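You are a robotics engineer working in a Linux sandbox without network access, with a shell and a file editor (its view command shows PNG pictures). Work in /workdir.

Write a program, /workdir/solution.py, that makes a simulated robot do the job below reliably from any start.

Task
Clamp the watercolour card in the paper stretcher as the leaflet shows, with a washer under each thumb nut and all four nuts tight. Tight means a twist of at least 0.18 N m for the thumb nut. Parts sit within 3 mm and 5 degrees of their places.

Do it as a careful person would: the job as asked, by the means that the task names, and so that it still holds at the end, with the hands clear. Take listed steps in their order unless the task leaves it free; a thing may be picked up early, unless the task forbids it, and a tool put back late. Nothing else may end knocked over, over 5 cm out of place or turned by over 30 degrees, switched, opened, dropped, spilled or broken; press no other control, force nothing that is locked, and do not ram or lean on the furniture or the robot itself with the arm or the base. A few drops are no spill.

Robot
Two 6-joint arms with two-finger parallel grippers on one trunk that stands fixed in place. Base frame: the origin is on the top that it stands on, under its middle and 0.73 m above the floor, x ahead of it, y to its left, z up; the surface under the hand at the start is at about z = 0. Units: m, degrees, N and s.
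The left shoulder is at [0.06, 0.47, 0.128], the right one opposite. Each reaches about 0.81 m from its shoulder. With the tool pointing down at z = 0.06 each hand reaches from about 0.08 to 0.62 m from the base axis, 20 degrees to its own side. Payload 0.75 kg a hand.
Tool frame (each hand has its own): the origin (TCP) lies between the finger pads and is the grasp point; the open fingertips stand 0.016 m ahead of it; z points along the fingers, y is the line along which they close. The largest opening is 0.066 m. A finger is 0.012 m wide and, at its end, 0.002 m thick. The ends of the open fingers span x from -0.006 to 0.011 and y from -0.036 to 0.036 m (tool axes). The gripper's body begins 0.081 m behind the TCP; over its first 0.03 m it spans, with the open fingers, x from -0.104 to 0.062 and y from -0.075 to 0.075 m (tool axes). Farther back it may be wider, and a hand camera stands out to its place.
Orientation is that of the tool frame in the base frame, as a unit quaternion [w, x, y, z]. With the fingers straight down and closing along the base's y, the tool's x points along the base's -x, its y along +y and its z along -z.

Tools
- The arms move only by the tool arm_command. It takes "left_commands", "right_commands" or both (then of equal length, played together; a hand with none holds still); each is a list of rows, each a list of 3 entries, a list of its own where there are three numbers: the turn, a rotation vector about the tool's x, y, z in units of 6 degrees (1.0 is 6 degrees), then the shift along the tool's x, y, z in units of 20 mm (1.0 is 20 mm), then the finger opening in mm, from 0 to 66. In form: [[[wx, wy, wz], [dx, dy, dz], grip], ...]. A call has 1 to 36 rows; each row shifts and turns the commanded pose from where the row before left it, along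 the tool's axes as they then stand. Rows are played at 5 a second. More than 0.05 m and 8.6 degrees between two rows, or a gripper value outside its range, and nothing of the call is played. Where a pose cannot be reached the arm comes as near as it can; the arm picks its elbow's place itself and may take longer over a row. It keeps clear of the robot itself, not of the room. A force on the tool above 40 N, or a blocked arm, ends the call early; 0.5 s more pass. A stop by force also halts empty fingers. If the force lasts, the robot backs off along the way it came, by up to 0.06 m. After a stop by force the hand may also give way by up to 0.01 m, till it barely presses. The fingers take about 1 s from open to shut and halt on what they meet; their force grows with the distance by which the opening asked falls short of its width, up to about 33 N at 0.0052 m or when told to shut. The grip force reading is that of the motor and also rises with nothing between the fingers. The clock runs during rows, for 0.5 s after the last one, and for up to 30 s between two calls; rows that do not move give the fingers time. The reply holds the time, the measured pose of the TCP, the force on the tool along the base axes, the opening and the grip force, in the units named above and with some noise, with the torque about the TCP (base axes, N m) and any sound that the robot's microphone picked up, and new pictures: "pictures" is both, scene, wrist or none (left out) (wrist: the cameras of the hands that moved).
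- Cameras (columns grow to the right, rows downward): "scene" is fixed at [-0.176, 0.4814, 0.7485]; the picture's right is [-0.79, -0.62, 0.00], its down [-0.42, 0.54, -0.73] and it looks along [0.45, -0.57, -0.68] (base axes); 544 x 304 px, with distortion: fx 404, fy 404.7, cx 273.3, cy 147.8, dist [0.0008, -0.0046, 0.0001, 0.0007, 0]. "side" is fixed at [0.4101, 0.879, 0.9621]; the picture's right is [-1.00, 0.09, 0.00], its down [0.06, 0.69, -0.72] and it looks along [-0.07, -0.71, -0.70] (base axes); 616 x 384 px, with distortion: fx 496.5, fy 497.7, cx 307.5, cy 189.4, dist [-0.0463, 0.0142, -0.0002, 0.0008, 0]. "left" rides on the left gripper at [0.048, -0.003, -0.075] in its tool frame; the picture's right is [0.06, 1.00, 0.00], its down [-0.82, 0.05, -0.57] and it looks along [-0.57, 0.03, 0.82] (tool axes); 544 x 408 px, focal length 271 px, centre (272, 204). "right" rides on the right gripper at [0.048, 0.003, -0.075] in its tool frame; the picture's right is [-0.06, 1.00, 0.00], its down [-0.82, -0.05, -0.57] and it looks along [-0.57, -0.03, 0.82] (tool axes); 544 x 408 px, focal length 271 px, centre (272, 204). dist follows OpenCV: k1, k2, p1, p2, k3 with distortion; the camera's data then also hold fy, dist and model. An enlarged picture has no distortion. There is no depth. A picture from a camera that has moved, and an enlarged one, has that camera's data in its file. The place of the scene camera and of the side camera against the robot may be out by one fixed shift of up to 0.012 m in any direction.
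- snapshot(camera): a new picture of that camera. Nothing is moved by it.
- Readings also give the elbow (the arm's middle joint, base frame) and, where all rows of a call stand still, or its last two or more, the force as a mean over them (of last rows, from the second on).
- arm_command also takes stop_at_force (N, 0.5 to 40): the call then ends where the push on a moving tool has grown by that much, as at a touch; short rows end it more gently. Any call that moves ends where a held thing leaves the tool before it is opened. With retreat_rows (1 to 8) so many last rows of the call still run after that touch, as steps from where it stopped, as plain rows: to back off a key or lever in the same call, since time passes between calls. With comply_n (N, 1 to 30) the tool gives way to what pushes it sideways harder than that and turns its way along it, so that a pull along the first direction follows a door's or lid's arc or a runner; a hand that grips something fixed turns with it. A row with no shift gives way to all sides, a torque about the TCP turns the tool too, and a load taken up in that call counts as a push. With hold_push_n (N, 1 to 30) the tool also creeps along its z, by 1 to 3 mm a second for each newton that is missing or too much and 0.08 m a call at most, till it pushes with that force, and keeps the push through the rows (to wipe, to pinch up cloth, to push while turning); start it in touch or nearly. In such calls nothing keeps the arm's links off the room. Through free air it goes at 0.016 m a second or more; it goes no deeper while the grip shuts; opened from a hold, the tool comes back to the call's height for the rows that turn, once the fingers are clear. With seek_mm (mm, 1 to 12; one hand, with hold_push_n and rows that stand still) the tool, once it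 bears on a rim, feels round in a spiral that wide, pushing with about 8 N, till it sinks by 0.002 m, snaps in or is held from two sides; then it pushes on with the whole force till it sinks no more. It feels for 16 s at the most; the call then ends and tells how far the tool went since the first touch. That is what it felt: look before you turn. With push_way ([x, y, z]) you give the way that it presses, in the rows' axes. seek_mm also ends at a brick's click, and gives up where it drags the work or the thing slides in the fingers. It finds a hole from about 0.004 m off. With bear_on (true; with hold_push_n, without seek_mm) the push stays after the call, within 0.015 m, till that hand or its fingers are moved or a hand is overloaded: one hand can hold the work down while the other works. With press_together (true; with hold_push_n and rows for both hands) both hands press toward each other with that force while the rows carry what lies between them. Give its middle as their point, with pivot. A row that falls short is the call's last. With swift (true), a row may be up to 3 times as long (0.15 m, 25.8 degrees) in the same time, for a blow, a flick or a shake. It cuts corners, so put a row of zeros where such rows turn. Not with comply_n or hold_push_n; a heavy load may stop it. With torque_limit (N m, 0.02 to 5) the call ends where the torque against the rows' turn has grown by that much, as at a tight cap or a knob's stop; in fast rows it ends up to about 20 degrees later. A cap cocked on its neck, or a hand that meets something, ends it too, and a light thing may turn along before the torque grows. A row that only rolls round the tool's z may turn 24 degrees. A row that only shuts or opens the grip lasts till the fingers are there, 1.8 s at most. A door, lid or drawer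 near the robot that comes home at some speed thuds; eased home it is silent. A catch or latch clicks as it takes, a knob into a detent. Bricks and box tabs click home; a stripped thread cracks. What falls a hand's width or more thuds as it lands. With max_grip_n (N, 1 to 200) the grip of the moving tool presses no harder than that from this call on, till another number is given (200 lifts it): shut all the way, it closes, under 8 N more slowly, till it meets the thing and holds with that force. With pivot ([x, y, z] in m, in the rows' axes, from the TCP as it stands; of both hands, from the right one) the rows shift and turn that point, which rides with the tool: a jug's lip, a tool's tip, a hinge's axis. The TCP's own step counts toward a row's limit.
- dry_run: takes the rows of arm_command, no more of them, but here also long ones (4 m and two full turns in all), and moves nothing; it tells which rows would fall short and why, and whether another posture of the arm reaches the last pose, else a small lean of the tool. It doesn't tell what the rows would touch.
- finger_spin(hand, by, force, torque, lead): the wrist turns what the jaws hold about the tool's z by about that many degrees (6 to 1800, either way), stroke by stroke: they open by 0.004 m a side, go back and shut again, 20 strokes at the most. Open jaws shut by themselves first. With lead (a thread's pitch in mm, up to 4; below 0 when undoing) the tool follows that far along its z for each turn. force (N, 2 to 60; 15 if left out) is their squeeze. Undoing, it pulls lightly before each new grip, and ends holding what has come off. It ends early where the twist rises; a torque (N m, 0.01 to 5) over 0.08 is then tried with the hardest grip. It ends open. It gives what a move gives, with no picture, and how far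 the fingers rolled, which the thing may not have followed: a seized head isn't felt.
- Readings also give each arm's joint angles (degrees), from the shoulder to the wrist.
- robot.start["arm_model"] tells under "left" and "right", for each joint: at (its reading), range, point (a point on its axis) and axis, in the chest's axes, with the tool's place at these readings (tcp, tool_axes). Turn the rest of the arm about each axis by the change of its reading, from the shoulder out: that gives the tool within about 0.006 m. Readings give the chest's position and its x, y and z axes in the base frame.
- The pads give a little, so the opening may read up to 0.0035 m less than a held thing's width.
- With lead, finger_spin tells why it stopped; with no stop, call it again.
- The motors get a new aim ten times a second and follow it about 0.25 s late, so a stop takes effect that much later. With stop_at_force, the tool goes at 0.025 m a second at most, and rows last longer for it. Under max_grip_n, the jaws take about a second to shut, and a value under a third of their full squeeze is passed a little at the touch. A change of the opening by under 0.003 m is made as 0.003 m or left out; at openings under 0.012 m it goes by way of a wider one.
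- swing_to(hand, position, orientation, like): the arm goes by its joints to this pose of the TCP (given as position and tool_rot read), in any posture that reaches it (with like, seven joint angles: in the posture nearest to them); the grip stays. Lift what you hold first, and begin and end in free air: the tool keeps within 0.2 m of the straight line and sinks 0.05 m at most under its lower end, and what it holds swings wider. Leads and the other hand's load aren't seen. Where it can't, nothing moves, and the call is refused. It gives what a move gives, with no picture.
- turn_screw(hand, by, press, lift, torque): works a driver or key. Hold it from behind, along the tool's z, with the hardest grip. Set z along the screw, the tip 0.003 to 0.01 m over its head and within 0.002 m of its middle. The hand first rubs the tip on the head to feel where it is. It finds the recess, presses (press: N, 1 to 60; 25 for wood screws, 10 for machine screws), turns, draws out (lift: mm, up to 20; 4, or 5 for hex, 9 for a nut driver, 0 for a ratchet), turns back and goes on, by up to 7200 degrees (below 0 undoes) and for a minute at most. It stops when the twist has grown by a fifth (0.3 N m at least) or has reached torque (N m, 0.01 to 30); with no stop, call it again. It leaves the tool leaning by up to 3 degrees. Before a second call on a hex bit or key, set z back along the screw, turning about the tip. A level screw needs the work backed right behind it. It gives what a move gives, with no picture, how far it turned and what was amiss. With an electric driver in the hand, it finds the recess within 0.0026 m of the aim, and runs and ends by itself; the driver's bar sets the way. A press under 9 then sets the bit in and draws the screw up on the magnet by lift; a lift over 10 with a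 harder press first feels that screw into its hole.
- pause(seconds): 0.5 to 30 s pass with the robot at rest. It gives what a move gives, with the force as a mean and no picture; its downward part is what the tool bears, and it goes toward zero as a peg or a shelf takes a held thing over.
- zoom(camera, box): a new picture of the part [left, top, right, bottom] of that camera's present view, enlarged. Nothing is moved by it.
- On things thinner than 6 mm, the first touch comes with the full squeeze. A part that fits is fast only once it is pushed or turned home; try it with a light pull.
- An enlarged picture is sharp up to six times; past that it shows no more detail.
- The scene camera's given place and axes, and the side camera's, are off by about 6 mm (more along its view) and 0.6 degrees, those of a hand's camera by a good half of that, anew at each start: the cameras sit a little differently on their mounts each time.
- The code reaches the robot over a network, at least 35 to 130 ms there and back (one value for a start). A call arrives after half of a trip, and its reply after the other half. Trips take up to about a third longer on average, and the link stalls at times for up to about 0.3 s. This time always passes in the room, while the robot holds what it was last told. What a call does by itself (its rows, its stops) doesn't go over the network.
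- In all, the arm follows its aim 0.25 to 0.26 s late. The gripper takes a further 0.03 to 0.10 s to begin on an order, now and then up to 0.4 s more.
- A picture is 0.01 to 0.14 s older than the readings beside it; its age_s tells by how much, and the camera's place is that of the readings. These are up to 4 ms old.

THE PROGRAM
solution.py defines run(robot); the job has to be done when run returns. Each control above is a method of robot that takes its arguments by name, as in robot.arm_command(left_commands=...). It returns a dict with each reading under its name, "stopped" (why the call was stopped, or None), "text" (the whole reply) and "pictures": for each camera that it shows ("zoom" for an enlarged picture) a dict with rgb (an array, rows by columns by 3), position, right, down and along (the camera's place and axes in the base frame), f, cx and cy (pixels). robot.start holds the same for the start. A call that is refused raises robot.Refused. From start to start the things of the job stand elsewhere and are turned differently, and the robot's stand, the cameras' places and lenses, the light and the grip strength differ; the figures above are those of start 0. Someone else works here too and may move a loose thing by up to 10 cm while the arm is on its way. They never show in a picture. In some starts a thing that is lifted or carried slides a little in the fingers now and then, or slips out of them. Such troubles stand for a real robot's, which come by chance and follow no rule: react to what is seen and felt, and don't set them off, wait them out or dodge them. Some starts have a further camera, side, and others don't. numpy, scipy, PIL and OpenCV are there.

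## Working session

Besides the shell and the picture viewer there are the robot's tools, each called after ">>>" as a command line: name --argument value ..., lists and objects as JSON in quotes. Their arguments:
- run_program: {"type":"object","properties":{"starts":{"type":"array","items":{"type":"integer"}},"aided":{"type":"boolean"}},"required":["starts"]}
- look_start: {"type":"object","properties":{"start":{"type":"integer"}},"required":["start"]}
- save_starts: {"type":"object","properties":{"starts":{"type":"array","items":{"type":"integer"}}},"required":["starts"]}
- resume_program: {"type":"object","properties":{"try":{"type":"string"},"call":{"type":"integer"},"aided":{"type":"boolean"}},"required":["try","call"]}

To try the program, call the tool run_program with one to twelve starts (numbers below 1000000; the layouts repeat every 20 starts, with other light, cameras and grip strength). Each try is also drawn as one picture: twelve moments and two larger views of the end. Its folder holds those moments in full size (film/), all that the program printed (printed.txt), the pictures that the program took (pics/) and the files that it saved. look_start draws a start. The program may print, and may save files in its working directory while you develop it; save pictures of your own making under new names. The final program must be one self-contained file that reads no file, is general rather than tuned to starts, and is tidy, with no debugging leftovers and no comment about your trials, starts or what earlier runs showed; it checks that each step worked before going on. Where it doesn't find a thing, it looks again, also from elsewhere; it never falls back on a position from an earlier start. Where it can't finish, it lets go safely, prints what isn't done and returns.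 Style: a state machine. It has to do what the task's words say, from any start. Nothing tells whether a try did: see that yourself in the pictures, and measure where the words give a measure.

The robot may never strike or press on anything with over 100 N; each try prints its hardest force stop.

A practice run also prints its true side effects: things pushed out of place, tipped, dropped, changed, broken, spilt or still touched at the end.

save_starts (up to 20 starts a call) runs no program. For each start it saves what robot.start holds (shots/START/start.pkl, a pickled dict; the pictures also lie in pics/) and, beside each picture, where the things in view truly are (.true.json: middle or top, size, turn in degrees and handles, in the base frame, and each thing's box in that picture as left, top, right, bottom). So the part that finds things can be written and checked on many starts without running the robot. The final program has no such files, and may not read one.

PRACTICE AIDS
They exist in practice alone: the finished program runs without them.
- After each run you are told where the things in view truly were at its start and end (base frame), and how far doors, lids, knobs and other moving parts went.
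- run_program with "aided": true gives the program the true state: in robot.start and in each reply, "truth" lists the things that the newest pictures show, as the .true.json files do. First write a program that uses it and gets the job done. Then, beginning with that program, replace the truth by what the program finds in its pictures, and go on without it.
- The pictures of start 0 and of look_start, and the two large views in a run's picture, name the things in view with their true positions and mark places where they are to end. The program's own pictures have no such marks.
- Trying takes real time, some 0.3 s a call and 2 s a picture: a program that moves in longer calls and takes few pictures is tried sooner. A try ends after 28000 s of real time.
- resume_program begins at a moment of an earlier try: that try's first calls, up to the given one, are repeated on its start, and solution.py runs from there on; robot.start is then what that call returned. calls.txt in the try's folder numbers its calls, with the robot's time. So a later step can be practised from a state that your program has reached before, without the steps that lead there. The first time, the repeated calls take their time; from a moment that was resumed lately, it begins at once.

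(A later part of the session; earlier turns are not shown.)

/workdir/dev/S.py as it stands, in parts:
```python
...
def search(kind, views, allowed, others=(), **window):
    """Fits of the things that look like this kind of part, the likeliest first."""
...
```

>>> run_program --starts '[0,1,11,12,15,9,4,13]' --aided true

```text
start 0: the program ran to its end; ended at 1847 s after 826 calls; force stops 0; side effects: none; picture: runs/025_start0/film.png
truly, at the start (base frame, m): watercolour card middle [0.42, 0.222, 0.041], turned -90.0 degrees; long clamp bar middle [0.36, -0.243, 0.02], turned 0.0 degrees; short clamp bar middle [0.36, -0.363, 0.02], turned 0.0 degrees; long clamp bar middle [0.282, -0.285, 0.02], turned -179.0 degrees; short clamp bar middle [0.303, -0.471, 0.02], turned 139.0 degrees; washer middle [0.3, 0.307, 0.022], turned -90.0 degrees; washer middle [0.3, 0.25, 0.022], turned -90.0 degrees; washer middle [0.3, 0.193, 0.022], turned -90.0 degrees; washer middle [0.3, 0.136, 0.022], turned -90.0 degrees; thumb nut middle [0.185, -0.024, 0.008], turned -5.0 degrees; thumb nut middle [0.186, 0.149, 0.011], turned -155.0 degrees; thumb nut middle [0.202, -0.095, 0.02], turned 50.0 degrees; thumb nut middle [0.51, 0.069, 0.02], turned 65.0 degrees; stretcher base middle [0.36, -0.058, 0.041], turned -90.0 degrees; stretcher parts board middle [0.36, -0.058, 0.02], turned -90.0 degrees; brush handle middle [0.33, 0.417, 0.053], turned -90.0 degrees
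truly, at the end (base frame, m): watercolour card middle [0.357, -0.059, 0.035], turned -90.0 degrees; long clamp bar middle [0.441, -0.056, 0.044], turned 90.0 degrees; short clamp bar middle [0.359, -0.17, 0.044], turned 0.0 degrees; long clamp bar middle [0.277, -0.056, 0.044], turned 90.0 degrees; short clamp bar middle [0.359, 0.057, 0.044], turned 180.0 degrees; washer middle [0.276, -0.17, 0.054], turned -97.0 degrees; washer middle [0.44, -0.17, 0.054], turned -112.0 degrees; washer middle [0.441, 0.057, 0.054], turned 134.0 degrees; washer middle [0.276, 0.057, 0.054], turned -149.0 degrees; thumb nut middle [0.277, -0.17, 0.064], turned -6.0 degrees; thumb nut middle [0.44, 0.057, 0.064], turned 122.0 degrees; thumb nut middle [0.441, -0.169, 0.064], turned -3.0 degrees; thumb nut middle [0.276, 0.056, 0.064], turned 17.0 degrees; brush handle middle [0.33, 0.417, 0.053], turned -90.0 degrees; brush head middle [0.25, 0.417, 0.041], turned -90.0 degrees; water pot middle [0.33, 0.497, 0.036], turned -90.0 degrees
The card is clamped, and all four thumb nuts are tight.

start 1: the program ran to its end; ended at 1036 s after 342 calls; force stops 0; side effects: none; picture: runs/025_start1/film.png
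truly, at the start (base frame, m): watercolour card middle [0.42, 0.172, 0.041], turned -90.0 degrees; long clamp bar middle [0.36, -0.293, 0.02], turned 0.0 degrees; short clamp bar middle [0.314, -0.395, 0.02], turned -170.0 degrees; long clamp bar middle [0.422, -0.532, 0.014], turned 179.0 degrees; short clamp bar middle [0.36, -0.473, 0.02], turned 0.0 degrees; washer middle [0.3, 0.257, 0.022], turned -90.0 degrees; washer middle [0.3, 0.2, 0.022], turned -90.0 degrees; washer middle [0.3, 0.143, 0.022], turned -90.0 degrees; washer middle [0.3, 0.086, 0.022], turned -90.0 degrees; thumb nut middle [0.154, 0.093, 0.008], turned 13.0 degrees; thumb nut middle [0.184, 0.128, 0.012], turned -91.0 degrees; thumb nut middle [0.156, 0.247, 0.008], turned 20.0 degrees; thumb nut middle [0.186, -0.199, 0.012], turned -80.0 degrees; stretcher base middle [0.36, -0.108, 0.041], turned -90.0 degrees; stretcher parts board middle [0.36, -0.108, 0.02], turned -90.0 degrees; stretcher leaflet middle [0.649, -0.132, 0.133], turned -90.0 degrees
truly, at the end (base frame, m): watercolour card middle [0.36, -0.107, 0.035], turned -91.0 degrees; long clamp bar middle [0.277, -0.109, 0.044], turned 90.0 degrees; short clamp bar middle [0.359, -0.222, 0.044], turned -180.0 degrees; long clamp bar middle [0.442, -0.109, 0.044], turned -90.0 degrees; short clamp bar middle [0.359, 0.006, 0.044], turned 0.0 degrees; washer middle [0.3, 0.257, 0.022], turned -90.0 degrees; washer middle [0.3, 0.2, 0.022], turned -90.0 degrees; washer middle [0.3, 0.143, 0.022], turned -90.0 degrees; washer middle [0.3, 0.086, 0.022], turned -90.0 degrees; thumb nut middle [0.154, 0.093, 0.008], turned 13.0 degrees; thumb nut middle [0.184, 0.128, 0.012], turned -91.0 degrees; thumb nut middle [0.156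, 0.247, 0.008], turned 20.0 degrees; thumb nut middle [0.186, -0.199, 0.012], turned -80.0 degrees; brush handle middle [0.33, 0.367, 0.053], turned -90.0 degrees; water pot middle [0.33, 0.447, 0.036], turned -90.0 degrees; brush head middle [0.25, 0.367, 0.041], turned -90.0 degrees
Not done: 4 x washer, 4 x thumb nut (a washer was not found)

start 11: the program ran to its end; ended at 604 s after 233 calls; force stops 0; side effects: none; picture: runs/025_start11/film.png
truly, at the start (base frame, m): watercolour card middle [0.42, 0.172, 0.041], turned -90.0 degrees; long clamp bar middle [0.18, -0.152, 0.01], turned 93.0 degrees; short clamp bar middle [0.36, -0.413, 0.02], turned 0.0 degrees; long clamp bar middle [0.36, -0.353, 0.02], turned 0.0 degrees; short clamp bar middle [0.384, -0.543, 0.014], turned 170.0 degrees; washer middle [0.3, 0.257, 0.022], turned -90.0 degrees; washer middle [0.3, 0.2, 0.022], turned -90.0 degrees; washer middle [0.3, 0.143, 0.022], turned -90.0 degrees; washer middle [0.3, 0.086, 0.022], turned -90.0 degrees; thumb nut middle [0.185, 0.259, 0.012], turned -86.0 degrees; thumb nut middle [0.189, 0.177, 0.01], turned 71.0 degrees; thumb nut middle [0.504, -0.03, 0.02], turned -74.0 degrees; thumb nut middle [0.232, 0.056, 0.02], turned 135.0 degrees; stretcher base middle [0.36, -0.108, 0.041], turned -90.0 degrees; stretcher parts board middle [0.36, -0.108, 0.02], turned -90.0 degrees; brush handle middle [0.33, 0.367, 0.053], turned -90.0 degrees
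truly, at the end (base frame, m): watercolour card middle [0.359, -0.108, 0.035], turned -91.0 degrees; long clamp bar middle [0.315, -0.327, 0.02], turned 28.0 degrees; short clamp bar middle [0.36, -0.413, 0.02], turned 0.0 degrees; long clamp bar middle [0.277, -0.109, 0.044], turned 90.0 degrees; short clamp bar middle [0.384, -0.543, 0.013], turned 170.0 degrees; washer middle [0.3, 0.257, 0.022], turned -90.0 degrees; washer middle [0.3, 0.2, 0.022], turned -90.0 degrees; washer middle [0.3, 0.143, 0.022], turned -90.0 degrees; washer middle [0.3, 0.086, 0.022], turned -90.0 degrees; thumb nut middle [0.185, 0.259, 0.012], turned -86.0 degrees; thumb nut middle [0.189, 0.177, 0.01], turned 71.0 degrees; thumb nut middle [0.504, -0.03, 0.02], turned -74.0 degrees; thumb nut middle [0.232, 0.056, 0.02], turned 135.0 degrees; brush handle middle [0.33, 0.367, 0.053], turned -90.0 degrees; brush head middle [0.25, 0.367, 0.041], turned -90.0 degrees; blotting block middle [0.25, 0.527, 0.023], turned -90.0 degrees
Not done: 1 x long bar, 2 x short bar, 4 x washer, 4 x thumb nut (the long bar cannot be put there as it is held)

start 12: the program ran to its end; ended at 2234 s after 1459 calls; force stops 0; side effects: none; picture: runs/025_start12/film.png
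truly, at the start (base frame, m): watercolour card middle [0.42, 0.272, 0.041], turned -90.0 degrees; long clamp bar middle [0.36, -0.193, 0.02], turned 0.0 degrees; short clamp bar middle [0.36, -0.313, 0.02], turned 0.0 degrees; long clamp bar middle [0.36, -0.253, 0.02], turned 0.0 degrees; short clamp bar middle [0.307, -0.428, 0.018], turned 58.0 degrees; washer middle [0.3, 0.357, 0.022], turned -90.0 degrees; washer middle [0.3, 0.3, 0.022], turned -90.0 degrees; washer middle [0.3, 0.243, 0.022], turned -90.0 degrees; washer middle [0.3, 0.186, 0.022], turned -90.0 degrees; thumb nut middle [0.24, 0.316, 0.02], turned -74.0 degrees; thumb nut middle [0.178, 0.072, 0.008], turned 30.0 degrees; thumb nut middle [0.147, 0.351, 0.008], turned 162.0 degrees; thumb nut middle [0.513, 0.274, 0.02], turned -2.0 degrees; brush handle middle [0.33, 0.467, 0.053], turned -90.0 degrees; brush head middle [0.25, 0.467, 0.041], turned -90.0 degrees; water pot middle [0.33, 0.547, 0.036], turned -90.0 degrees
truly, at the end (base frame, m): watercolour card middle [0.361, -0.007, 0.035], turned -91.0 degrees; long clamp bar middle [0.225, -0.039, 0.02], turned 90.0 degrees; short clamp bar middle [0.36, -0.313, 0.02], turned 0.0 degrees; long clamp bar middle [0.342, -0.187, 0.02], turned 0.0 degrees; short clamp bar middle [0.307, -0.43, 0.018], turned 58.0 degrees; washer middle [0.3, 0.357, 0.022], turned -90.0 degrees; washer middle [0.3, 0.3, 0.022], turned -90.0 degrees; washer middle [0.3, 0.243, 0.022], turned -90.0 degrees; washer middle [0.3, 0.186, 0.022], turned -90.0 degrees; thumb nut middle [0.24, 0.316, 0.02], turned -74.0 degrees; thumb nut middle [0.178, 0.072, 0.008], turned 30.0 degrees; thumb nut middle [0.147, 0.351, 0.008], turned 162.0 degrees; thumb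 nut middle [0.513, 0.274, 0.02], turned -2.0 degrees; brush handle middle [0.33, 0.467, 0.053], turned -90.0 degrees; brush head middle [0.25, 0.467, 0.041], turned -90.0 degrees; water pot middle [0.33, 0.547, 0.036], turned -90.0 degrees
Not done: 2 x long bar, 2 x short bar, 4 x washer, 4 x thumb nut (the long bar does not go onto its stud)

start 15: the program ran to its end; ended at 2605 s after 1270 calls; force stops 0; side effects: none; picture: runs/025_start15/film.png
truly, at the start (base frame, m): watercolour card middle [0.42, 0.222, 0.041], turned -90.0 degrees; long clamp bar middle [0.409, -0.489, 0.015], turned -171.0 degrees; short clamp bar middle [0.339, -0.38, 0.02], turned -180.0 degrees; long clamp bar middle [0.296, -0.301, 0.02], turned -2.0 degrees; short clamp bar middle [0.36, -0.423, 0.02], turned 0.0 degrees; washer middle [0.3, 0.307, 0.022], turned -90.0 degrees; washer middle [0.3, 0.25, 0.022], turned -90.0 degrees; washer middle [0.3, 0.193, 0.022], turned -90.0 degrees; washer middle [0.3, 0.136, 0.022], turned -90.0 degrees; thumb nut middle [0.493, 0.1, 0.02], turned -65.0 degrees; thumb nut middle [0.159, 0.241, 0.008], turned 177.0 degrees; thumb nut middle [0.184, 0.06, 0.008], turned 80.0 degrees; thumb nut middle [0.162, 0.175, 0.008], turned -144.0 degrees; stretcher base middle [0.36, -0.058, 0.041], turned -90.0 degrees; stretcher parts board middle [0.36, -0.058, 0.02], turned -90.0 degrees; brush handle middle [0.33, 0.417, 0.053], turned -90.0 degrees
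truly, at the end (base frame, m): watercolour card middle [0.357, -0.06, 0.035], turned -91.0 degrees; long clamp bar middle [0.277, -0.058, 0.044], turned -91.0 degrees; short clamp bar middle [0.358, -0.172, 0.044], turned 179.0 degrees; long clamp bar middle [0.441, -0.06, 0.044], turned 89.0 degrees; short clamp bar middle [0.36, 0.054, 0.044], turned 179.0 degrees; washer middle [0.439, -0.172, 0.054], turned 170.0 degrees; washer middle [0.442, 0.053, 0.054], turned -90.0 degrees; washer middle [0.275, -0.171, 0.054], turned -100.0 degrees; washer middle [0.278, 0.056, 0.054], turned -70.0 degrees; thumb nut middle [0.443, 0.053, 0.064], turned -86.0 degrees; thumb nut middle [0.275, -0.17, 0.064], turned -131.0 degrees; thumb nut middle [0.279, 0.056, 0.064], turned -24.0 degrees; thumb nut middle [0.439, -0.173, 0.064], turned 156.0 degrees; brush handle middle [0.33, 0.417, 0.053], turned -90.0 degrees; brush head middle [0.25, 0.417, 0.041], turned -90.0 degrees; water pot middle [0.33, 0.497, 0.036], turned -90.0 degrees
The card is clamped, and all four thumb nuts are tight.

start 9: the program ran to its end; ended at 1778 s after 866 calls; force stops 0; side effects: none; picture: runs/025_start9/film.png
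truly, at the start (base frame, m): watercolour card middle [0.42, 0.172, 0.041], turned -90.0 degrees; long clamp bar middle [0.36, -0.293, 0.02], turned 0.0 degrees; short clamp bar middle [0.467, -0.401, 0.02], turned -176.0 degrees; long clamp bar middle [0.36, -0.353, 0.02], turned 0.0 degrees; short clamp bar middle [0.322, -0.541, 0.017], turned 74.0 degrees; washer middle [0.3, 0.257, 0.022], turned -90.0 degrees; washer middle [0.3, 0.2, 0.022], turned -90.0 degrees; washer middle [0.3, 0.143, 0.022], turned -90.0 degrees; washer middle [0.3, 0.086, 0.022], turned -90.0 degrees; thumb nut middle [0.246, 0.163, 0.02], turned 5.0 degrees; thumb nut middle [0.171, 0.272, 0.008], turned 121.0 degrees; thumb nut middle [0.184, 0.025, 0.012], turned 85.0 degrees; thumb nut middle [0.186, -0.053, 0.012], turned -91.0 degrees; stretcher base middle [0.36, -0.108, 0.041], turned -90.0 degrees; stretcher parts board middle [0.36, -0.108, 0.02], turned -90.0 degrees; brush handle middle [0.33, 0.367, 0.053], turned -90.0 degrees
truly, at the end (base frame, m): watercolour card middle [0.358, -0.111, 0.036], turned -90.0 degrees; long clamp bar middle [0.276, -0.113, 0.045], turned 91.0 degrees; short clamp bar middle [0.361, -0.224, 0.045], turned -179.0 degrees; long clamp bar middle [0.44, -0.11, 0.045], turned 91.0 degrees; short clamp bar middle [0.356, 0.001, 0.044], turned 1.0 degrees; washer middle [0.279, -0.225, 0.055], turned -174.0 degrees; washer middle [0.443, -0.222, 0.055], turned -176.0 degrees; washer middle [0.438, 0.003, 0.054], turned -101.0 degrees; washer middle [0.274, 0.001, 0.054], turned -21.0 degrees; thumb nut middle [0.439, 0.003, 0.068], turned -60.0 degrees; thumb nut middle [0.171, 0.272, 0.008], turned 121.0 degrees; thumb nut middle [0.275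, 0.001, 0.064], turned -15.0 degrees; thumb nut middle [0.186, -0.053, 0.012], turned -91.0 degrees; stretcher base middle [0.358, -0.111, 0.041], turned -89.0 degrees; stretcher parts board middle [0.36, -0.108, 0.02], turned -90.0 degrees; stretcher leaflet middle [0.646, -0.026, 0.133], turned -90.0 degrees
Not done: 3 x thumb nut (the left arm cannot reach that far)

start 4: the program ran to its end; ended at 741 s after 343 calls; force stops 0; side effects: none; picture: runs/025_start4/film.png
truly, at the start (base frame, m): watercolour card middle [0.42, 0.122, 0.041], turned -90.0 degrees; long clamp bar middle [0.341, -0.351, 0.02], turned -170.0 degrees; short clamp bar middle [0.443, -0.464, 0.02], turned 170.0 degrees; long clamp bar middle [0.207, -0.158, 0.02], turned -97.0 degrees; short clamp bar middle [0.283, -0.559, 0.02], turned 93.0 degrees; washer middle [0.3, 0.207, 0.022], turned -90.0 degrees; washer middle [0.3, 0.15, 0.022], turned -90.0 degrees; washer middle [0.3, 0.093, 0.022], turned -90.0 degrees; washer middle [0.3, 0.036, 0.022], turned -90.0 degrees; thumb nut middle [0.169, 0.166, 0.008], turned -8.0 degrees; thumb nut middle [0.145, 0.122, 0.008], turned -102.0 degrees; thumb nut middle [0.508, -0.12, 0.02], turned -125.0 degrees; thumb nut middle [0.503, -0.047, 0.02], turned -82.0 degrees; stretcher base middle [0.36, -0.158, 0.041], turned -90.0 degrees; stretcher parts board middle [0.36, -0.158, 0.02], turned -90.0 degrees; brush handle middle [0.33, 0.317, 0.053], turned -90.0 degrees
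truly, at the end (base frame, m): watercolour card middle [0.36, -0.158, 0.035], turned -90.0 degrees; long clamp bar middle [0.277, -0.159, 0.044], turned -90.0 degrees; short clamp bar middle [0.443, -0.464, 0.02], turned 170.0 degrees; long clamp bar middle [0.235, -0.182, 0.02], turned -89.0 degrees; short clamp bar middle [0.283, -0.559, 0.02], turned 93.0 degrees; washer middle [0.3, 0.207, 0.022], turned -90.0 degrees; washer middle [0.3, 0.15, 0.022], turned -90.0 degrees; washer middle [0.3, 0.093, 0.022], turned -90.0 degrees; washer middle [0.3, 0.036, 0.022], turned -90.0 degrees; thumb nut middle [0.169, 0.166, 0.008], turned -8.0 degrees; thumb nut middle [0.145, 0.122, 0.008], turned -102.0 degrees; thumb nut middle [0.508, -0.12, 0.02], turned -125.0 degrees; thumb nut middle [0.503, -0.047, 0.02], turned -82.0 degrees; water pot middle [0.33, 0.397, 0.036], turned -90.0 degrees; brush handle middle [0.33, 0.317, 0.053], turned -90.0 degrees; blotting block middle [0.25, 0.477, 0.023], turned -90.0 degrees
Not done: 1 x long bar, 2 x short bar, 4 x washer, 4 x thumb nut (neither hand can get at the long bar)

start 13: the program ran to its end; ended at 2033 s after 889 calls; force stops 0; side effects: none; picture: runs/025_start13/film.png
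truly, at the start (base frame, m): watercolour card middle [0.42, 0.222, 0.041], turned -90.0 degrees; long clamp bar middle [0.316, -0.257, 0.02], turned -179.0 degrees; short clamp bar middle [0.36, -0.363, 0.02], turned 0.0 degrees; long clamp bar middle [0.36, -0.303, 0.02], turned 0.0 degrees; short clamp bar middle [0.355, -0.464, 0.02], turned -6.0 degrees; washer middle [0.3, 0.307, 0.022], turned -90.0 degrees; washer middle [0.3, 0.25, 0.022], turned -90.0 degrees; washer middle [0.3, 0.193, 0.022], turned -90.0 degrees; washer middle [0.3, 0.136, 0.022], turned -90.0 degrees; thumb nut middle [0.175, 0.268, 0.008], turned 100.0 degrees; thumb nut middle [0.181, 0.311, 0.008], turned -16.0 degrees; thumb nut middle [0.154, 0.191, 0.008], turned 60.0 degrees; thumb nut middle [0.187, -0.102, 0.012], turned 100.0 degrees; stretcher base middle [0.36, -0.058, 0.041], turned -90.0 degrees; stretcher parts board middle [0.36, -0.058, 0.02], turned -90.0 degrees; stretcher leaflet middle [0.638, -0.042, 0.133], turned -89.0 degrees
truly, at the end (base frame, m): watercolour card middle [0.357, -0.057, 0.035], turned -90.0 degrees; long clamp bar middle [0.277, -0.056, 0.044], turned -90.0 degrees; short clamp bar middle [0.359, -0.171, 0.044], turned 0.0 degrees; long clamp bar middle [0.441, -0.057, 0.044], turned 90.0 degrees; short clamp bar middle [0.36, 0.056, 0.044], turned 180.0 degrees; washer middle [0.276, -0.17, 0.054], turned -17.0 degrees; washer middle [0.441, -0.171, 0.054], turned -112.0 degrees; washer middle [0.441, 0.055, 0.054], turned -91.0 degrees; washer middle [0.276, 0.056, 0.054], turned -106.0 degrees; thumb nut middle [0.441, 0.056, 0.064], turned 91.0 degrees; thumb nut middle [0.276, -0.17, 0.064], turned -20.0 degrees; thumb nut middle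 [0.277, 0.056, 0.064], turned 8.0 degrees; thumb nut middle [0.44, -0.17, 0.064], turned 131.0 degrees; brush handle middle [0.33, 0.417, 0.053], turned -90.0 degrees; brush head middle [0.25, 0.417, 0.041], turned -90.0 degrees; water pot middle [0.33, 0.497, 0.036], turned -90.0 degrees
The card is clamped, and all four thumb nuts are tight.
```

```bash
cd /workdir; tail -3 /tmp/mem.log; sort -k2 -n /tmp/mem.log | tail -2; for k in 0 13 15 9 1 11 12 4; do echo "=== $k: $(grep '^\[' runs/025_start$k/out.txt | tail -1)"; grep -n "TROUBLE\|Traceback\|RECHECK" runs/025_start$k/out.txt | cut -c1-170 | head -24; done
```

```text
04:32:25 464 3520 0.13 2
04:32:55 464 3519 0.08 2
04:33:25 520 3464 0.39 1
04:01:21 2788 1196 8.18 17
04:00:51 2926 1058 8.67 17
=== 0: [764 t=1746 r=1382 c=124] CHOOSE 
68:TROUBLE the right arm was stopped: stopped in row 4 (right hand): the held thing left the tool; the commanded pose is now the measured one
345:TROUBLE neither hand can get at the washer
808:   RECHECK 0.39 gap 24.1 [-2.0]
809:   RECHECK 0.41 gap 24.4 [-2.0]
810:   RECHECK 0.35 gap 24.4 [-3.0]
825:   RECHECK 0.03 gap 23.7 [-6.0]
826:   RECHECK 0.22 gap 23.3 [-6.0]
827:   RECHECK 0.43 gap 23.3 [-6.0]
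834:   RECHECK 0.06 gap 23.7 [17.0]
835:   RECHECK 0.04 gap 23.3 [17.0]
836:   RECHECK 0.32 gap 23.3 [17.0]
843:   RECHECK 0.10 gap 23.7 [122.0]
844:   RECHECK 0.06 gap 23.3 [122.0]
845:   RECHECK 0.24 gap 22.9 [122.0]
=== 13: [887 t=2024 r=1563 c=155] CHOOSE 
177:TROUBLE the short bar is not all the way down
244:TROUBLE the short bar is not all the way down
463:TROUBLE neither hand can get at the washer
469:TROUBLE neither hand can get at the washer
478:TROUBLE the washer has been moved
840:TROUBLE there is no free way for the left arm
844:TROUBLE there is no free way for the left arm
848:TROUBLE there is no free way for the left arm
864:TROUBLE the left arm was stopped on its way
=== 15: [1268 t=2599 r=1998 c=179] CHOOSE 
37:TROUBLE the card has been moved
138:TROUBLE the long bar does not go onto its stud
210:TROUBLE the long bar does not go onto its stud
284:TROUBLE the long bar does not go onto its stud
356:TROUBLE the long bar does not go onto its stud
428:TROUBLE the long bar does not go onto its stud
678:TROUBLE the left arm cannot reach that far
=== 9: [865 t=1777 r=1360 c=157] RECOVER 
132:TROUBLE the right arm was stopped on its way
203:TROUBLE the long bar does not go onto its stud
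351:TROUBLE the short bar does not go onto its stud
410:TROUBLE the short bar is not all the way down
463:TROUBLE the short bar is not all the way down
516:TROUBLE the short bar is not all the way down
575:TROUBLE the short bar is not all the way down
894:TROUBLE there is no free way for the right arm
945:TROUBLE the fingers missed a thumb nut
947:TROUBLE the left arm was stopped: stopped in row 2 (left hand): the arm was blocked (hand on something outside); the commanded pose is now the measured one
949:TROUBLE the left arm cannot reach that far
951:TROUBLE the left arm cannot reach that far
953:TROUBLE the left arm cannot reach that far
955:TROUBLE the left arm cannot reach that far
957:TROUBLE the left arm cannot reach that far
959:TROUBLE the left arm cannot reach that far
961:TROUBLE the left arm cannot reach that far
963:TROUBLE the left arm cannot reach that far
965:TROUBLE the left arm cannot reach that far
967:TROUBLE the left arm cannot reach that far
969:TROUBLE the left arm cannot reach that far
971:TROUBLE the left arm cannot reach that far
973:TROUBLE the left arm cannot reach that far
975:TROUBLE the left arm cannot reach that far
=== 1: [341 t=1031 r=642 c=107] CHOOSE 
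32:TROUBLE the card has been moved
43:TROUBLE the card has been moved
54:TROUBLE the card has been moved
206:TROUBLE the right arm was stopped: stopped in row 4 (right hand): the held thing left the tool; the commanded pose is now the measured one
=== 11: [231 t=602 r=418 c=83] CHOOSE 
33:TROUBLE the card has been moved
42:TROUBLE the card has been moved
96:TROUBLE the long bar cannot be put there as it is held
145:TROUBLE the long bar cannot be put there as it is held
163:TROUBLE the long bar cannot be put there as it is held
181:TROUBLE the long bar cannot be put there as it is held
199:TROUBLE the long bar cannot be put there as it is held
217:TROUBLE the long bar cannot be put there as it is held
235:TROUBLE the long bar cannot be put there as it is held
253:TROUBLE the long bar cannot be put there as it is held
271:TROUBLE the long bar cannot be put there as it is held
=== 12: [1457 t=2229 r=1647 c=151] CHOOSE 
123:TROUBLE the long bar does not go onto its stud
195:TROUBLE the long bar does not go onto its stud
267:TROUBLE the long bar does not go onto its stud
339:TROUBLE the long bar does not go onto its stud
411:TROUBLE the long bar does not go onto its stud
483:TROUBLE the long bar does not go onto its stud
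555:TROUBLE the long bar does not go onto its stud
627:TROUBLE the long bar does not go onto its stud
699:TROUBLE the long bar does not go onto its stud
771:TROUBLE the long bar does not go onto its stud
843:TROUBLE the long bar does not go onto its stud
915:TROUBLE the long bar does not go onto its stud
987:TROUBLE the long bar does not go onto its stud
1059:TROUBLE the long bar does not go onto its stud
1131:TROUBLE the long bar does not go onto its stud
1203:TROUBLE the long bar does not go onto its stud
1275:TROUBLE the long bar does not go onto its stud
1347:TROUBLE the long bar does not go onto its stud
=== 4: [342 t=737 r=576 c=93] CHOOSE 
130:TROUBLE the long bar does not go onto its stud
202:TROUBLE the long bar does not go onto its stud
213:TROUBLE the long bar has been moved
283:TROUBLE the long bar does not go onto its stud
292:TROUBLE neither hand can get at the long bar
325:TROUBLE neither hand can get at the long bar
331:TROUBLE neither hand can get at the long bar
337:TROUBLE neither hand can get at the long bar
343:TROUBLE neither hand can get at the long bar
349:TROUBLE neither hand can get at the long bar
355:TROUBLE neither hand can get at the long bar
```

```bash
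cd /workdir && sed -n 1,200p runs/025_start12/out.txt | cut -c1-200 | sed -n '2,4p;48,130p'
```

```text
[0 t=0 r=3 c=2] CALIBRATE 
   calibrated left [0.91 0.38 0.52 0.63 0.5  0.92 0.38 0.79 0.53 0.47 0.74 0.75 0.75 0.82]
   calibrated right [0.87 0.31 0.5  0.63 0.64 0.51 0.58 0.24 0.63 0.4  0.78 0.83 0.91 0.87]
[58 t=219 r=187 c=36] NUDGE 
   touch [ 0.33 -0.23 -0.32  0.82  0.89  0.03] [1.5 1.  8.9]
   dragged [ 0.24 -0.22  0.13  0.85  1.56  3.82] [ 2.7  3.1 13.3]
[68 t=235 r=198 c=37] CHOOSE 
[68 t=235 r=198 c=37] VERIFY 
   base 0.94 0.80 237 [-0.   -0.    0.03  0.49  0.01  0.19]
   seated? 0.99 1.00 2 [ 0.15  0.22 -0.71  0.61  1.16  1.07]     TRUE err [-0.2  0.6  1.3] dyaw 0.2 tilt 0/0 [0.361, -0.007, 0.035] #70
[70 t=242 r=201 c=37] CHOOSE 
[70 t=242 r=201 c=37] INSPECT long bar [ 353. -199.   20.]
   inspect long bar [ 353.88 -199.12   19.89] tilt 1 0.96 [0.97 0.97]
[72 t=249 r=205 c=38] PLAN 
   move right cost 2 seat 1 pitch 0 [ 3.   0.  10.5] [272.36 -13.45  44.26]
[72 t=249 r=205 c=38] TAKE 
   check long bar 0.95 0.95 [-0.07 -0.21  0.07 -0.3  -0.51  0.13]     TRUE err [-0.7 -0.7  0. ] dyaw 0.1 tilt 0/0 [0.36, -0.193, 0.02] #73
   check long bar 0.95 0.91 [ 0.02 -0.29  0.09 -0.4   0.1  -0.01]     TRUE err [-1.1 -0.6 -0. ] dyaw 0.1 tilt 0/0 [0.36, -0.193, 0.02] #75
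   at grasp [-0.15  0.14 -0.05  0.78  0.94  0.4 ] [0.6 0.6 2. ]
   check long bar 0.91 0.76 [-0.   -0.19 -0.02  0.82 -0.09 -0.26]     TRUE err [-0.3 -0.6 -0.3] dyaw -0.0 tilt 0/0 [0.36, -0.193, 0.02] #76
   shut gap 25.2
   grip long bar 0.92 0.88 0.80 [ 0.03 -0.49 -0.01 -0.16  0.1  -0.35] gap 25.2
   lifted TRUE err [ 0.1 -0.9 -0.5] dyaw -0.2 tilt 1/0 [0.359, -0.193, 0.048] #78
[78 t=262 r=211 c=38] SEAT 
   grip long bar 0.96 0.95 0.85 [-0.13  0.8   0.15 -2.6  -0.07 -0.31] gap 25.2
   base 0.00 0.00 4 [0. 0. 0. 0. 0. 0.]
   dab 0 [0. 0. 0. 0. 0. 0.]
   over [-0.15  0.08  0.19  0.46 -1.18 -0.61] [ 0.1  0.2 -5.2]
   grip long bar 0.95 0.91 0.77 [-0.28  0.85  0.01 -2.02 -0.    0.19] gap 25.3
   lower [-0.65  0.13  0.21  0.66  1.8   2.62] [2.2 1.9 3.2]     TRUE err [ 0.8  5.4 -0.6] dyaw 0.1 tilt 1/0 [0.278, -0.011, 0.077] #87
   dab 1 [ 0.   -0.   -0.06 -0.06  0.92  0.  ]
   grip long bar 0.95 0.92 0.76 [-0.48  0.86  0.04 -2.01  0.02  0.1 ] gap 25.2
   lower [-1.15  0.49  0.24  0.54 -0.08 -1.81] [-2.5 -5.9 -2.2]     TRUE err [ 0.7  5.4 -0.5] dyaw 0.1 tilt 1/0 [0.278, -0.012, 0.082] #88
   over [ 0.15 -0.18 -0.03 -0.12  0.26 -1.07] [1.4 2.4 0.3]
   grip long bar 0.94 0.90 0.75 [-0.18  0.3  -0.   -0.52  0.01  0.1 ] gap 25.3
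   lower [ 0.14 -0.14  0.02  0.06  2.11  4.1 ] [1.6 2.4 2.5]     TRUE err [ 0.2  5.6 -1.1] dyaw -0.1 tilt 0/1 [0.278, -0.01, 0.079] #93
   dab 2 [ 0.    0.   -0.07 -0.13  0.75 -0.  ]
   grip long bar 0.95 0.93 0.75 [-0.37  0.42  0.02 -0.55  0.03  0.07] gap 25.2
   lower [-0.53  0.51 -0.01  0.8   0.1   0.13] [-0.9 -1.8 -4.4]     TRUE err [ 0.8  5.4 -0.6] dyaw -0.1 tilt 1/1 [0.278, -0.012, 0.084] #94
   over [ 0.18 -0.07 -0.08  0.64  0.63  0.61] [-1.1 -2.3 -0.8]
   grip long bar 0.94 0.90 0.73 [ 0.07  1.3  -0.03 -0.25  0.01  0.11] gap 25.3
   lower [-0.91 -0.25 -0.08  0.95  0.37  2.53] [0.2 1.2 4.8]     TRUE err [ 1.   5.7 -0.7] dyaw -0.2 tilt 1/1 [0.278, -0.012, 0.077] #102
   dab 3 [-0.   -0.   -0.27 -0.08  0.96  0.  ]
   grip long bar 0.94 0.90 0.70 [-0.18  1.07 -0.04 -0.21 -0.01  0.22] gap 25.2
   lower [-1.45  0.36  0.09 -0.48 -1.55 -2.3 ] [-2.4 -7.6 -3.5]     TRUE err [ 0.6  6.  -1. ] dyaw -0.2 tilt 1/1 [0.277, -0.014, 0.082] #103
   over [ 0.22 -0.1   0.03  0.72  0.16  0.69] [-3.1 -5.4 -2.1]
   grip long bar 0.94 0.90 0.62 [ 0.22  1.14  0.05 -0.32  0.01 -0.06] gap 25.3
   lower [-0.68 -0.49 -0.03  0.9   0.6   3.02] [1.2 1.3 3.7]     TRUE err [ 1.   6.1 -1.2] dyaw -0.4 tilt 1/1 [0.278, -0.012, 0.078] #111
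   dab 4 [ 0.    0.   -0.33 -0.54  0.85  0.  ]
   grip long bar 0.95 0.92 0.74 [ 0.04  1.05  0.02  0.36 -0.    0.02] gap 25.2
   lower [-1.47  0.11 -0.   -0.99 -2.18 -2.52] [ 0.3  0.2 -4.3]     TRUE err [ 0.6  5.3 -1.3] dyaw -0.4 tilt 1/1 [0.276, -0.014, 0.082] #112
   over [ 0.08  0.07  0.09  0.17 -0.09  1.51] [-3.6 -8.  -1.5]
   grip long bar 0.93 0.89 0.61 [ 0.14  0.94 -0.03 -0.44 -0.02  0.13] gap 25.3
   lower [-0.43 -0.29  0.15  0.36  2.12  3.02] [1.7 1.6 3.7]     TRUE err [ 1.   6.5 -1.2] dyaw -0.2 tilt 1/1 [0.277, -0.011, 0.078] #118
   dab 5 [ 0.    0.   -0.33 -0.54  0.85  0.  ]
   grip long bar 0.93 0.88 0.66 [ 0.09  0.99 -0.06 -0.49 -0.02  0.22] gap 25.2
   lower [-1.26  0.11  0.16 -0.24  0.36 -1.01] [-0.9 -1.2 -4. ]     TRUE err [ 1.4  5.8 -0.8] dyaw -0.2 tilt 1/1 [0.276, -0.012, 0.083] #119
   over [ 0.04 -0.15 -0.17  0.42  0.15 -0.79] [ 0.   0.  -3.5]
   grip long bar 0.91 0.85 0.48 [-0.17  1.1   0.03 -0.7   0.01  0.15] gap 25.3
   lower [-0.74  0.01 -0.21  0.12  1.26  2.41] [0.9 3.7 3.9]     TRUE err [ 0.8  6.7 -0.8] dyaw -0.6 tilt 1/1 [0.277, -0.012, 0.077] #127
   dab 6 [-0.   -0.   -0.38 -0.28  1.12  0.  ]
   grip long bar 0.92 0.86 0.48 [-0.01  1.04  0.04 -0.16 -0.    0.01] gap 25.2
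   lower [-1.06  0.02 -0.17 -0.62 -0.92 -0.87] [-0.1 -0.6 -5.7]     TRUE err [ 1.3  5.8 -0.6] dyaw -0.6 tilt 1/1 [0.276, -0.013, 0.083] #128
   over [-0.16 -0.04 -0.12  0.01 -0.39 -0.91] [-3.2 -6.  -2.8]
   grip long bar 0.91 0.85 0.44 [ 0.01  1.16  0.07 -0.97  0.    0.17] gap 25.3
   lower [-0.71 -0.15 -0.01  0.07  2.31  3.  ] [-0.8 -0.2  3.5]     TRUE err [ 1.   7.  -1.2] dyaw -0.5 tilt 1/1 [0.277, -0.011, 0.078] #136
   dab 7 [-0.   -0.   -0.38 -0.28  1.12  0.  ]
   grip long bar 0.91 0.85 0.43 [ 0.12  1.26  0.04 -1.34 -0.    0.27] gap 25.3
   lower [-1.48  0.    0.08 -0.57  0.62 -2.55] [-0.3 -0.5 -6.2]     TRUE err [ 1.3  7.3 -1.3] dyaw -0.4 tilt 1/1 [0.276, -0.013, 0.082] #137
   over [-0.1   0.   -0.04  0.23  0.17  0.12] [ 2.4  5.3 -2. ]
   grip long bar 0.93 0.87 0.44 [ 0.11  1.26  0.13 -0.5  -0.03  0.38] gap 25.2
   lower [-0.8  -0.13  0.02 -0.41  1.64  2.46] [2.  1.5 3.9]     TRUE err [ 0.5  8.3 -0.8] dyaw -0.4 tilt 1/1 [0.277, -0.013, 0.077] #141
   dab 8 [-0.   -0.   -0.38 -0.28  1.12  0.  ]
   grip long bar 0.92 0.86 0.44 [ 0.33  1.41  0.11 -0.8  -0.03  0.38] gap 25.2
   lower [-1.4  -0.15 -0.04 -0.82 -0.21 -0.37] [ 0.8 -1.9 -4.5]     TRUE err [ 1.1  8.5 -1.1] dyaw -0.5 tilt 1/1 [0.276, -0.015, 0.084] #142
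   over [-0.06 -0.   -0.1  -0.02 -0.06  0.77] [0.  2.  0.1]
   grip long bar 0.92 0.86 0.43 [ 0.54  1.29  0.06 -0.62 -0.06  0.36] gap 25.2
   lower [-1.01 -0.76 -0.12  0.64  1.43  2.11] [0.1 1.9 6.5]     TRUE err [ 0.5  9.1 -1.1] dyaw -0.6 tilt 1/1 [0.278, -0.014, 0.077] #148
TROUBLE the long bar does not go onto its stud
[148 t=348 r=274 c=42] RECOVER 
   grip long bar 0.91 0.85 0.50 [ 0.34  1.26  0.06  0.56 -0.09  0.06] gap 25.2
   put down TRUE err [ 0.2  8.2 -0.8] dyaw -0.0 tilt 0/1 [0.225, -0.075, 0.023] #153
[155 t=359 r=281 c=43] CHOOSE 
[155 t=359 r=281 c=43] INSPECT long bar [ 354. -260.   20.]
   inspect long bar [ 354.12 -259.46   20.28] tilt 1 0.97 [0.97 0.97]
[157 t=367 r=285 c=44] PLAN 
```

```bash
cd /workdir && cat > dev/t_seats.py <<'EOF'
import re,sys,glob
for f in sorted(glob.glob(f'/workdir/runs/{sys.argv[1]}_*/out.txt')):
    T=open(f).read();k=f.split('/')[-2]
    for blk in re.split(r'\n(?=\[\d+ t=\d+ r=\d+ c=\d+\] PLAN)',T)[1:]:
        m=re.search(r'grip (.*?) 0\.\d\d',blk)
        if not m or not re.search(sys.argv[2],m.group(1)) or 'dab 0' not in blk: continue
        mv=re.search(r'move (\w+) cost (\d+) seat (\w+) pitch (\d+) (\[.*?\])',blk)
        li=re.search(r'lifted TRUE err (\[.*?\]) (.*?)tilt (\S+)',blk);lo=re.search(r'lower (\[.*?\]) \[.*?\]\s+TRUE err (\[.*?\]) (.*?)tilt (\S+)',blk)
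        g=re.findall(r'grip .*? (\[.*?\]) gap',blk)[:3];b=re.search(r'base (\S+ \S+ \d+)',blk)
        tr=re.search(r'TROUBLE (.*)',blk)
        print(k[4:],m.group(1),mv.group(1)[0],'s',mv.group(3),'p',mv.group(4),mv.group(5),'| lift',li and li.group(1),li and li.group(3),'| dab',lo and lo.group(2),lo and lo.group(4),'| g',' '.join('%s/%s'%(x.strip('[]').split()[1],x.strip('[]').split()[3]) for x in g),'| base',b.group(1),'| n',len(re.findall('dab \d',blk)),tr.group(1)[-22:] if tr else '')
EOF
python3 dev/t_seats.py 025 bar 2>/dev/null | sed 's/  */ /g' | awk '!(/start12/ && ++c>5)'
```

```text
start0 long bar r s 1 p 0 [66.28 0. 10.5 ] | lift [-1.4 0.4 -0.8] 0/0 | dab [ 0.2 -0. 0. ] 0/0 | g 0.47/0.25 -0.15/0.4 0.32/0.07 | base 0.00 0.00 1 | n 7 
start0 long bar r s 0 p 10 [ 3. 0. 11.3] | lift [ 0.4 -0.4 -0.2] 0/0 | dab [ 0.4 -2.1 -0. ] 0/0 | g 0.15/-0.96 -0.24/1.53 -0.21/0.9 | base 0.00 0.00 4 | n 3 
start0 short bar r s 1 p 0 [ 3. 0. 10.5] | lift [ 0. -0.8 -0.5] 0/0 | dab [-0.5 -0.7 -0.2] 0/0 | g 0.15/-1.11 -0.09/-0.1 -0.01/0.35 | base 0.00 0.00 3 | n 3 
start0 short bar r s 0 p 20 [ 3. 0. 11.97] | lift [-0.2 -1.1 -1.3] 13/12 | dab [ 1.2 -0.3 0.5] 1/0 | g 0.02/-0.97 -0.06/0.34 0.1/0.15 | base 0.00 0.00 3 | n 3 
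start1 long bar r s 1 p 0 [ 3. 0. 10.5] | lift [ 1.8 0.7 -0.4] 0/0 | dab [-0.4 4.1 -0.3] 1/0 | g -0.34/-1.54 0.42/-1.32 1.34/-1.66 | base 0.00 0.00 4 | n 2 
start1 long bar r s 0 p 0 [ 3. 0. 17.] | lift [ 2.6 0.8 -1.5] 34/33 | dab [-0.7 0.1 -1. ] 0/1 | g 0./-0.2 -0.38/2.18 0.08/-0.97 | base 0.00 0.00 4 | n 2 
start1 short bar r s 1 p 0 [ 3. 0. 10.5] | lift [1.6 0.2 0.3] 0/0 | dab [ 0.2 0.8 -0.1] 0/0 | g 0.05/-1.12 -0.03/-0. -0.12/0.23 | base 0.00 0.00 5 | n 1 
start1 short bar r s 0 p 10 [ 3. 0. 11.3] | lift [1.2 0.2 0.4] 0/0 | dab [1.4 0.5 0. ] 0/0 | g 0.08/-1.89 0.13/-0.8 0.16/0.01 | base 0.63 0.00 6 | n 3 
start11 long bar r s 1 p 0 [ 3. 0. 10.5] | lift [ 1.2 -0.7 -0.7] 0/0 | dab [ 0.5 -0.4 0. ] 0/0 | g -0.19/-0.12 -0.07/0.57 0.04/0.11 | base 0.00 0.00 4 | n 2 
start12 long bar r s 1 p 0 [ 3. 0. 10.5] | lift [ 0.1 -0.9 -0.5] 1/0 | dab [ 0.8 5.4 -0.6] 1/0 | g -0.49/-0.16 0.8/-2.6 0.85/-2.02 | base 0.00 0.00 4 | n 9 s not go onto its stud
start12 long bar r s 1 p 0 [ 3. 0. 10.5] | lift [-0.4 -0.8 -0.2] 1/0 | dab [ 0.9 6.4 -0.6] 1/1 | g -0.04/-0.82 0.75/-2.91 1.27/-2.23 | base 0.00 0.00 4 | n 9 s not go onto its stud
start12 long bar r s 1 p 0 [ 3. 0. 10.5] | lift [0.6 1.3 0.5] 1/1 | dab [ 0.5 6.5 -0.7] 1/1 | g 0.07/-1.6 0.13/-3.34 1.01/-1.71 | base 0.00 0.00 5 | n 9 s not go onto its stud
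start12 long bar r s 1 p 0 [ 3. 0. 10.5] | lift [-0.4 -0.9 -1. ] 1/0 | dab [ 0.5 5. -0.4] 0/1 | g -0.82/-1.29 0.94/-2.8 0.36/-1.84 | base 0.00 0.00 4 | n 9 s not go onto its stud
start12 long bar r s 1 p 10 [ 3. 0. 11.3] | lift [-0. 3.9 -0.7] 1/1 | dab [ 0.9 9.4 -0.9] 1/1 | g 0.16/-3.29 0.31/-2.31 0.58/-2.54 | base 0.10 0.00 29 | n 9 s not go onto its stud
start13 long bar r s 1 p 0 [ 3. 0. 10.5] | lift [ 1.6 0.7 -0.1] 0/0 | dab [-1.3 0.1 0.2] 0/0 | g 0.25/0.2 -0.29/0.97 -0.07/0.21 | base 0.00 0.00 4 | n 1 
start13 long bar r s 0 p 10 [ 3. 0. 11.3] | lift [ 1.5 0.8 -0.6] 0/0 | dab [-0.9 4. -0.1] 0/0 | g -0.3/-1.2 -0.36/0.5 0./-3.19 | base 0.00 0.00 3 | n 3 
start13 short bar r s 1 p 0 [ 3. 0. 10.5] | lift [ 1.8 1.1 -0.5] 1/0 | dab [ 0.5 0.4 -0.7] 0/0 | g 0.27/-1.17 -0.25/-0.08 0.06/0.27 | base 0.00 0.00 4 | n 1 s not all the way down
start13 short bar r s 1 p 0 [ 3. 0. 10.5] | lift [1. 1.1 0.1] 4/4 | dab [1.3 1.1 0. ] 0/0 | g -0.3/-2.09 0.06/0. 0.04/-0.02 | base 0.00 0.00 5 | n 3 s not all the way down
start13 short bar r s 1 p 0 [ 3. 0. 10.5] | lift [ 1.1 0.4 -0.6] 3/4 | dab [ 0.4 0.6 -0.3] 0/0 | g 0.23/-1.05 -0./0.11 0.07/0.25 | base 0.00 0.00 4 | n 1 
start13 short bar r s 0 p 20 [ 3. 0. 11.97] | lift [ 2. 0.3 -1.9] 0/0 | dab [-0.9 -0.8 -0. ] 1/0 | g 0.17/-0.23 0.01/0.16 -0.05/0.18 | base 0.75 0.00 7 | n 8 
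start15 long bar r s 1 p 0 [ 3. 0. 10.5] | lift [ 0.9 0.7 -0.8] 0/0 | dab [-1.3 4. -0.5] 1/0 | g -0.71/-1.48 0.9/-2.03 0.78/-1.05 | base 1.00 0.00 6 | n 9 s not go onto its stud
start15 long bar r s 1 p 0 [ 3. 0. 10.5] | lift [0.4 0.2 0.5] 13/13 | dab [-0.9 3. -0.1] 1/0 | g -0.29/-2.29 0.51/-2.22 0.97/-0.74 | base 0.96 0.00 6 | n 9 s not go onto its stud
start15 long bar r s 1 p 0 [ 3. 0. 10.5] | lift [-1.5 -0.2 0.2] 1/1 | dab [-0.4 2.1 -0.2] 1/1 | g 0.48/-1.65 0.07/-2.44 0.74/-0.03 | base 0.00 0.00 5 | n 9 s not go onto its stud
start15 long bar r s 1 p 0 [ 3. 0. 10.5] | lift [ 0.2 0.7 -0.8] 0/0 | dab [-0.7 3.1 0. ] 1/1 | g -0.23/-0.78 0.99/-2.86 0.82/0.91 | base 0.00 0.00 5 | n 9 s not go onto its stud
start15 long bar r s 1 p 0 [ 3. 0. 10.5] | lift [-0.4 1.8 -0.1] 1/1 | dab [-0.8 2.7 -0.4] 1/1 | g 0.43/-2.39 -0.04/-1.04 0.63/-0.28 | base 0.17 0.00 32 | n 9 s not go onto its stud
start15 long bar r s 1 p 0 [ 3. 0. 10.5] | lift [ 0.5 0.6 -0.5] 0/0 | dab [-1.4 1.7 -0.2] 0/1 | g -0./-1.19 0.71/-1.16 0.11/0.26 | base 0.00 0.00 5 | n 1 
start15 long bar r s 0 p 0 [ 3. 0. 14.] | lift [-1.1 0.1 0.9] 1/1 | dab [-1. -0.8 -0.2] 0/0 | g 0.21/-0.43 -0.3/0.35 -0.1/-0.02 | base 0.00 0.00 3 | n 1 
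start15 short bar r s 1 p 0 [ 3. 0. 10.5] | lift [-1.3 0.4 -0.5] 1/0 | dab [-0.6 0.5 -0.3] 0/0 | g -0.86/-0.45 0.49/-0.45 -0.06/-0.06 | base 0.00 0.00 4 | n 5 
start15 short bar r s 0 p 20 [ 3. 0. 11.97] | lift [ 0.1 0.7 -0.7] 0/0 | dab [-0.5 -0.8 0.1] 1/1 | g -0.28/-0.57 0.28/0.14 -0.18/-0.06 | base 0.59 0.00 7 | n 4 
start4 long bar r s 1 p 0 [ 3. 0. 10.5] | lift [ 0.8 2.2 -0.8] 1/0 | dab [ 0.4 3.7 -0. ] 0/0 | g 0.02/-2.1 0.44/-1.32 0.63/0.04 | base 0.00 0.00 5 | n 9 s not go onto its stud
start4 long bar r s 1 p 0 [ 3. 0. 10.5] | lift [-0.1 -0.3 0.1] 0/0 | dab [ 0.8 4.2 -0. ] 1/1 | g -0.31/-0.03 0.88/-2.12 0.91/-0.08 | base 0.00 0.00 5 | n 9 s not go onto its stud
start4 long bar r s 1 p 0 [ 3. 0. 10.5] | lift [ 0.7 -0.2 -0.7] 0/0 | dab [ 1. 5. -0.] 1/0 | g -0.47/-1.87 0.74/-1.57 1.03/-0.98 | base 0.00 0.00 5 | n 9 s not go onto its stud
start4 long bar r s 1 p 0 [24.09 0. 10.5 ] | lift [ 0.8 -1.1 -0.3] 0/0 | dab [1.3 2. 0.4] 0/1 | g -0.37/-1.15 0.37/-0.15 0.07/-0.28 | base 0.00 0.00 4 | n 1 
start9 long bar r s 1 p 0 [ 3. 0. 10.5] | lift [-1.2 -0.3 0.1] 0/0 | dab [ 0.4 -0.9 0.3] 0/0 | g -0.42/-0.7 -0.17/1.04 0.09/0.13 | base 0.00 0.00 4 | n 7 
start9 long bar r s 0 p 0 [ 3. 0. 10.5] | lift [-1. -0.5 0.6] 0/0 | dab [ 0.1 -1.6 0.1] 0/1 | g -0.1/0.22 -0.11/1.01 -0./-0.05 | base 0.00 0.00 3 | n 9 s not go onto its stud
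start9 long bar r s 0 p 0 [ 3. 0. 10.5] | lift [-1.4 -0.5 -0.2] 0/0 | dab [ 0.8 -1.6 -0.1] 0/0 | g -0.84/0.8 0.15/0.62 0.06/-0.24 | base 0.00 0.00 3 | n 4 
start9 short bar r s 1 p 0 [ 3. 0. 10.5] | lift [-2. -1.5 -0.2] 0/0 | dab [-1.4 -1.1 0.1] 0/0 | g -0.04/-0.21 -0.24/0.37 -0.2/0.02 | base 0.63 0.00 6 | n 1 
start9 short bar r s 0 p 10 [ 3. 0. 11.3] | lift [-2. -0.1 0.7] 7/7 | dab [ 0.3 -0.3 -0.2] 0/0 | g -0./0.22 -0.05/0.29 -0.03/0.13 | base 0.00 0.00 3 | n 9 s not go onto its stud
start9 short bar r s 0 p 10 [ 3. 0. 11.3] | lift [-1.2 -1.3 0. ] 0/1 | dab [ 0.9 0.6 -0.1] 0/1 | g -0.43/-0. 0.18/-0.25 0.02/-0.13 | base 0.00 0.00 5 | n 2 s not all the way down
start9 short bar l s 0 p 0 [ 3. 0. 10.5] | lift [-0. -0. 0.6] 3/3 | dab [ 0.4 0.5 -0.4] 0/0 | g 0.55/-1.07 0.04/-0.04 0.03/-0.01 | base 0.00 0.00 3 | n 1 s not all the way down
start9 short bar l s 0 p 10 [ 3. 0. 11.3] | lift [0.7 0.5 0.6] 4/3 | dab [ 0.9 -0. 0.3] 1/1 | g 0.37/-0.5 0.04/-0.18 0./0.03 | base 0.00 0.00 3 | n 1 s not all the way down
start9 short bar l s 0 p 10 [ 3. 0. 11.3] | lift [0.5 0.4 0.2] 3/3 | dab [1. 0.6 0.4] 1/1 | g 0.67/-0.73 0.03/-0.17 0.44/-0.06 | base 0.00 0.00 3 | n 2 s not all the way down
start9 short bar l s 0 p 10 [18.07 0. 8.64] | lift [0.5 0.7 0. ] 4/3 | dab [ 1.1 0.1 -0.5] 0/0 | g 0.12/-1.19 0.08/-0.17 -0.13/0.2 | base 0.00 0.00 1 | n 1 
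```

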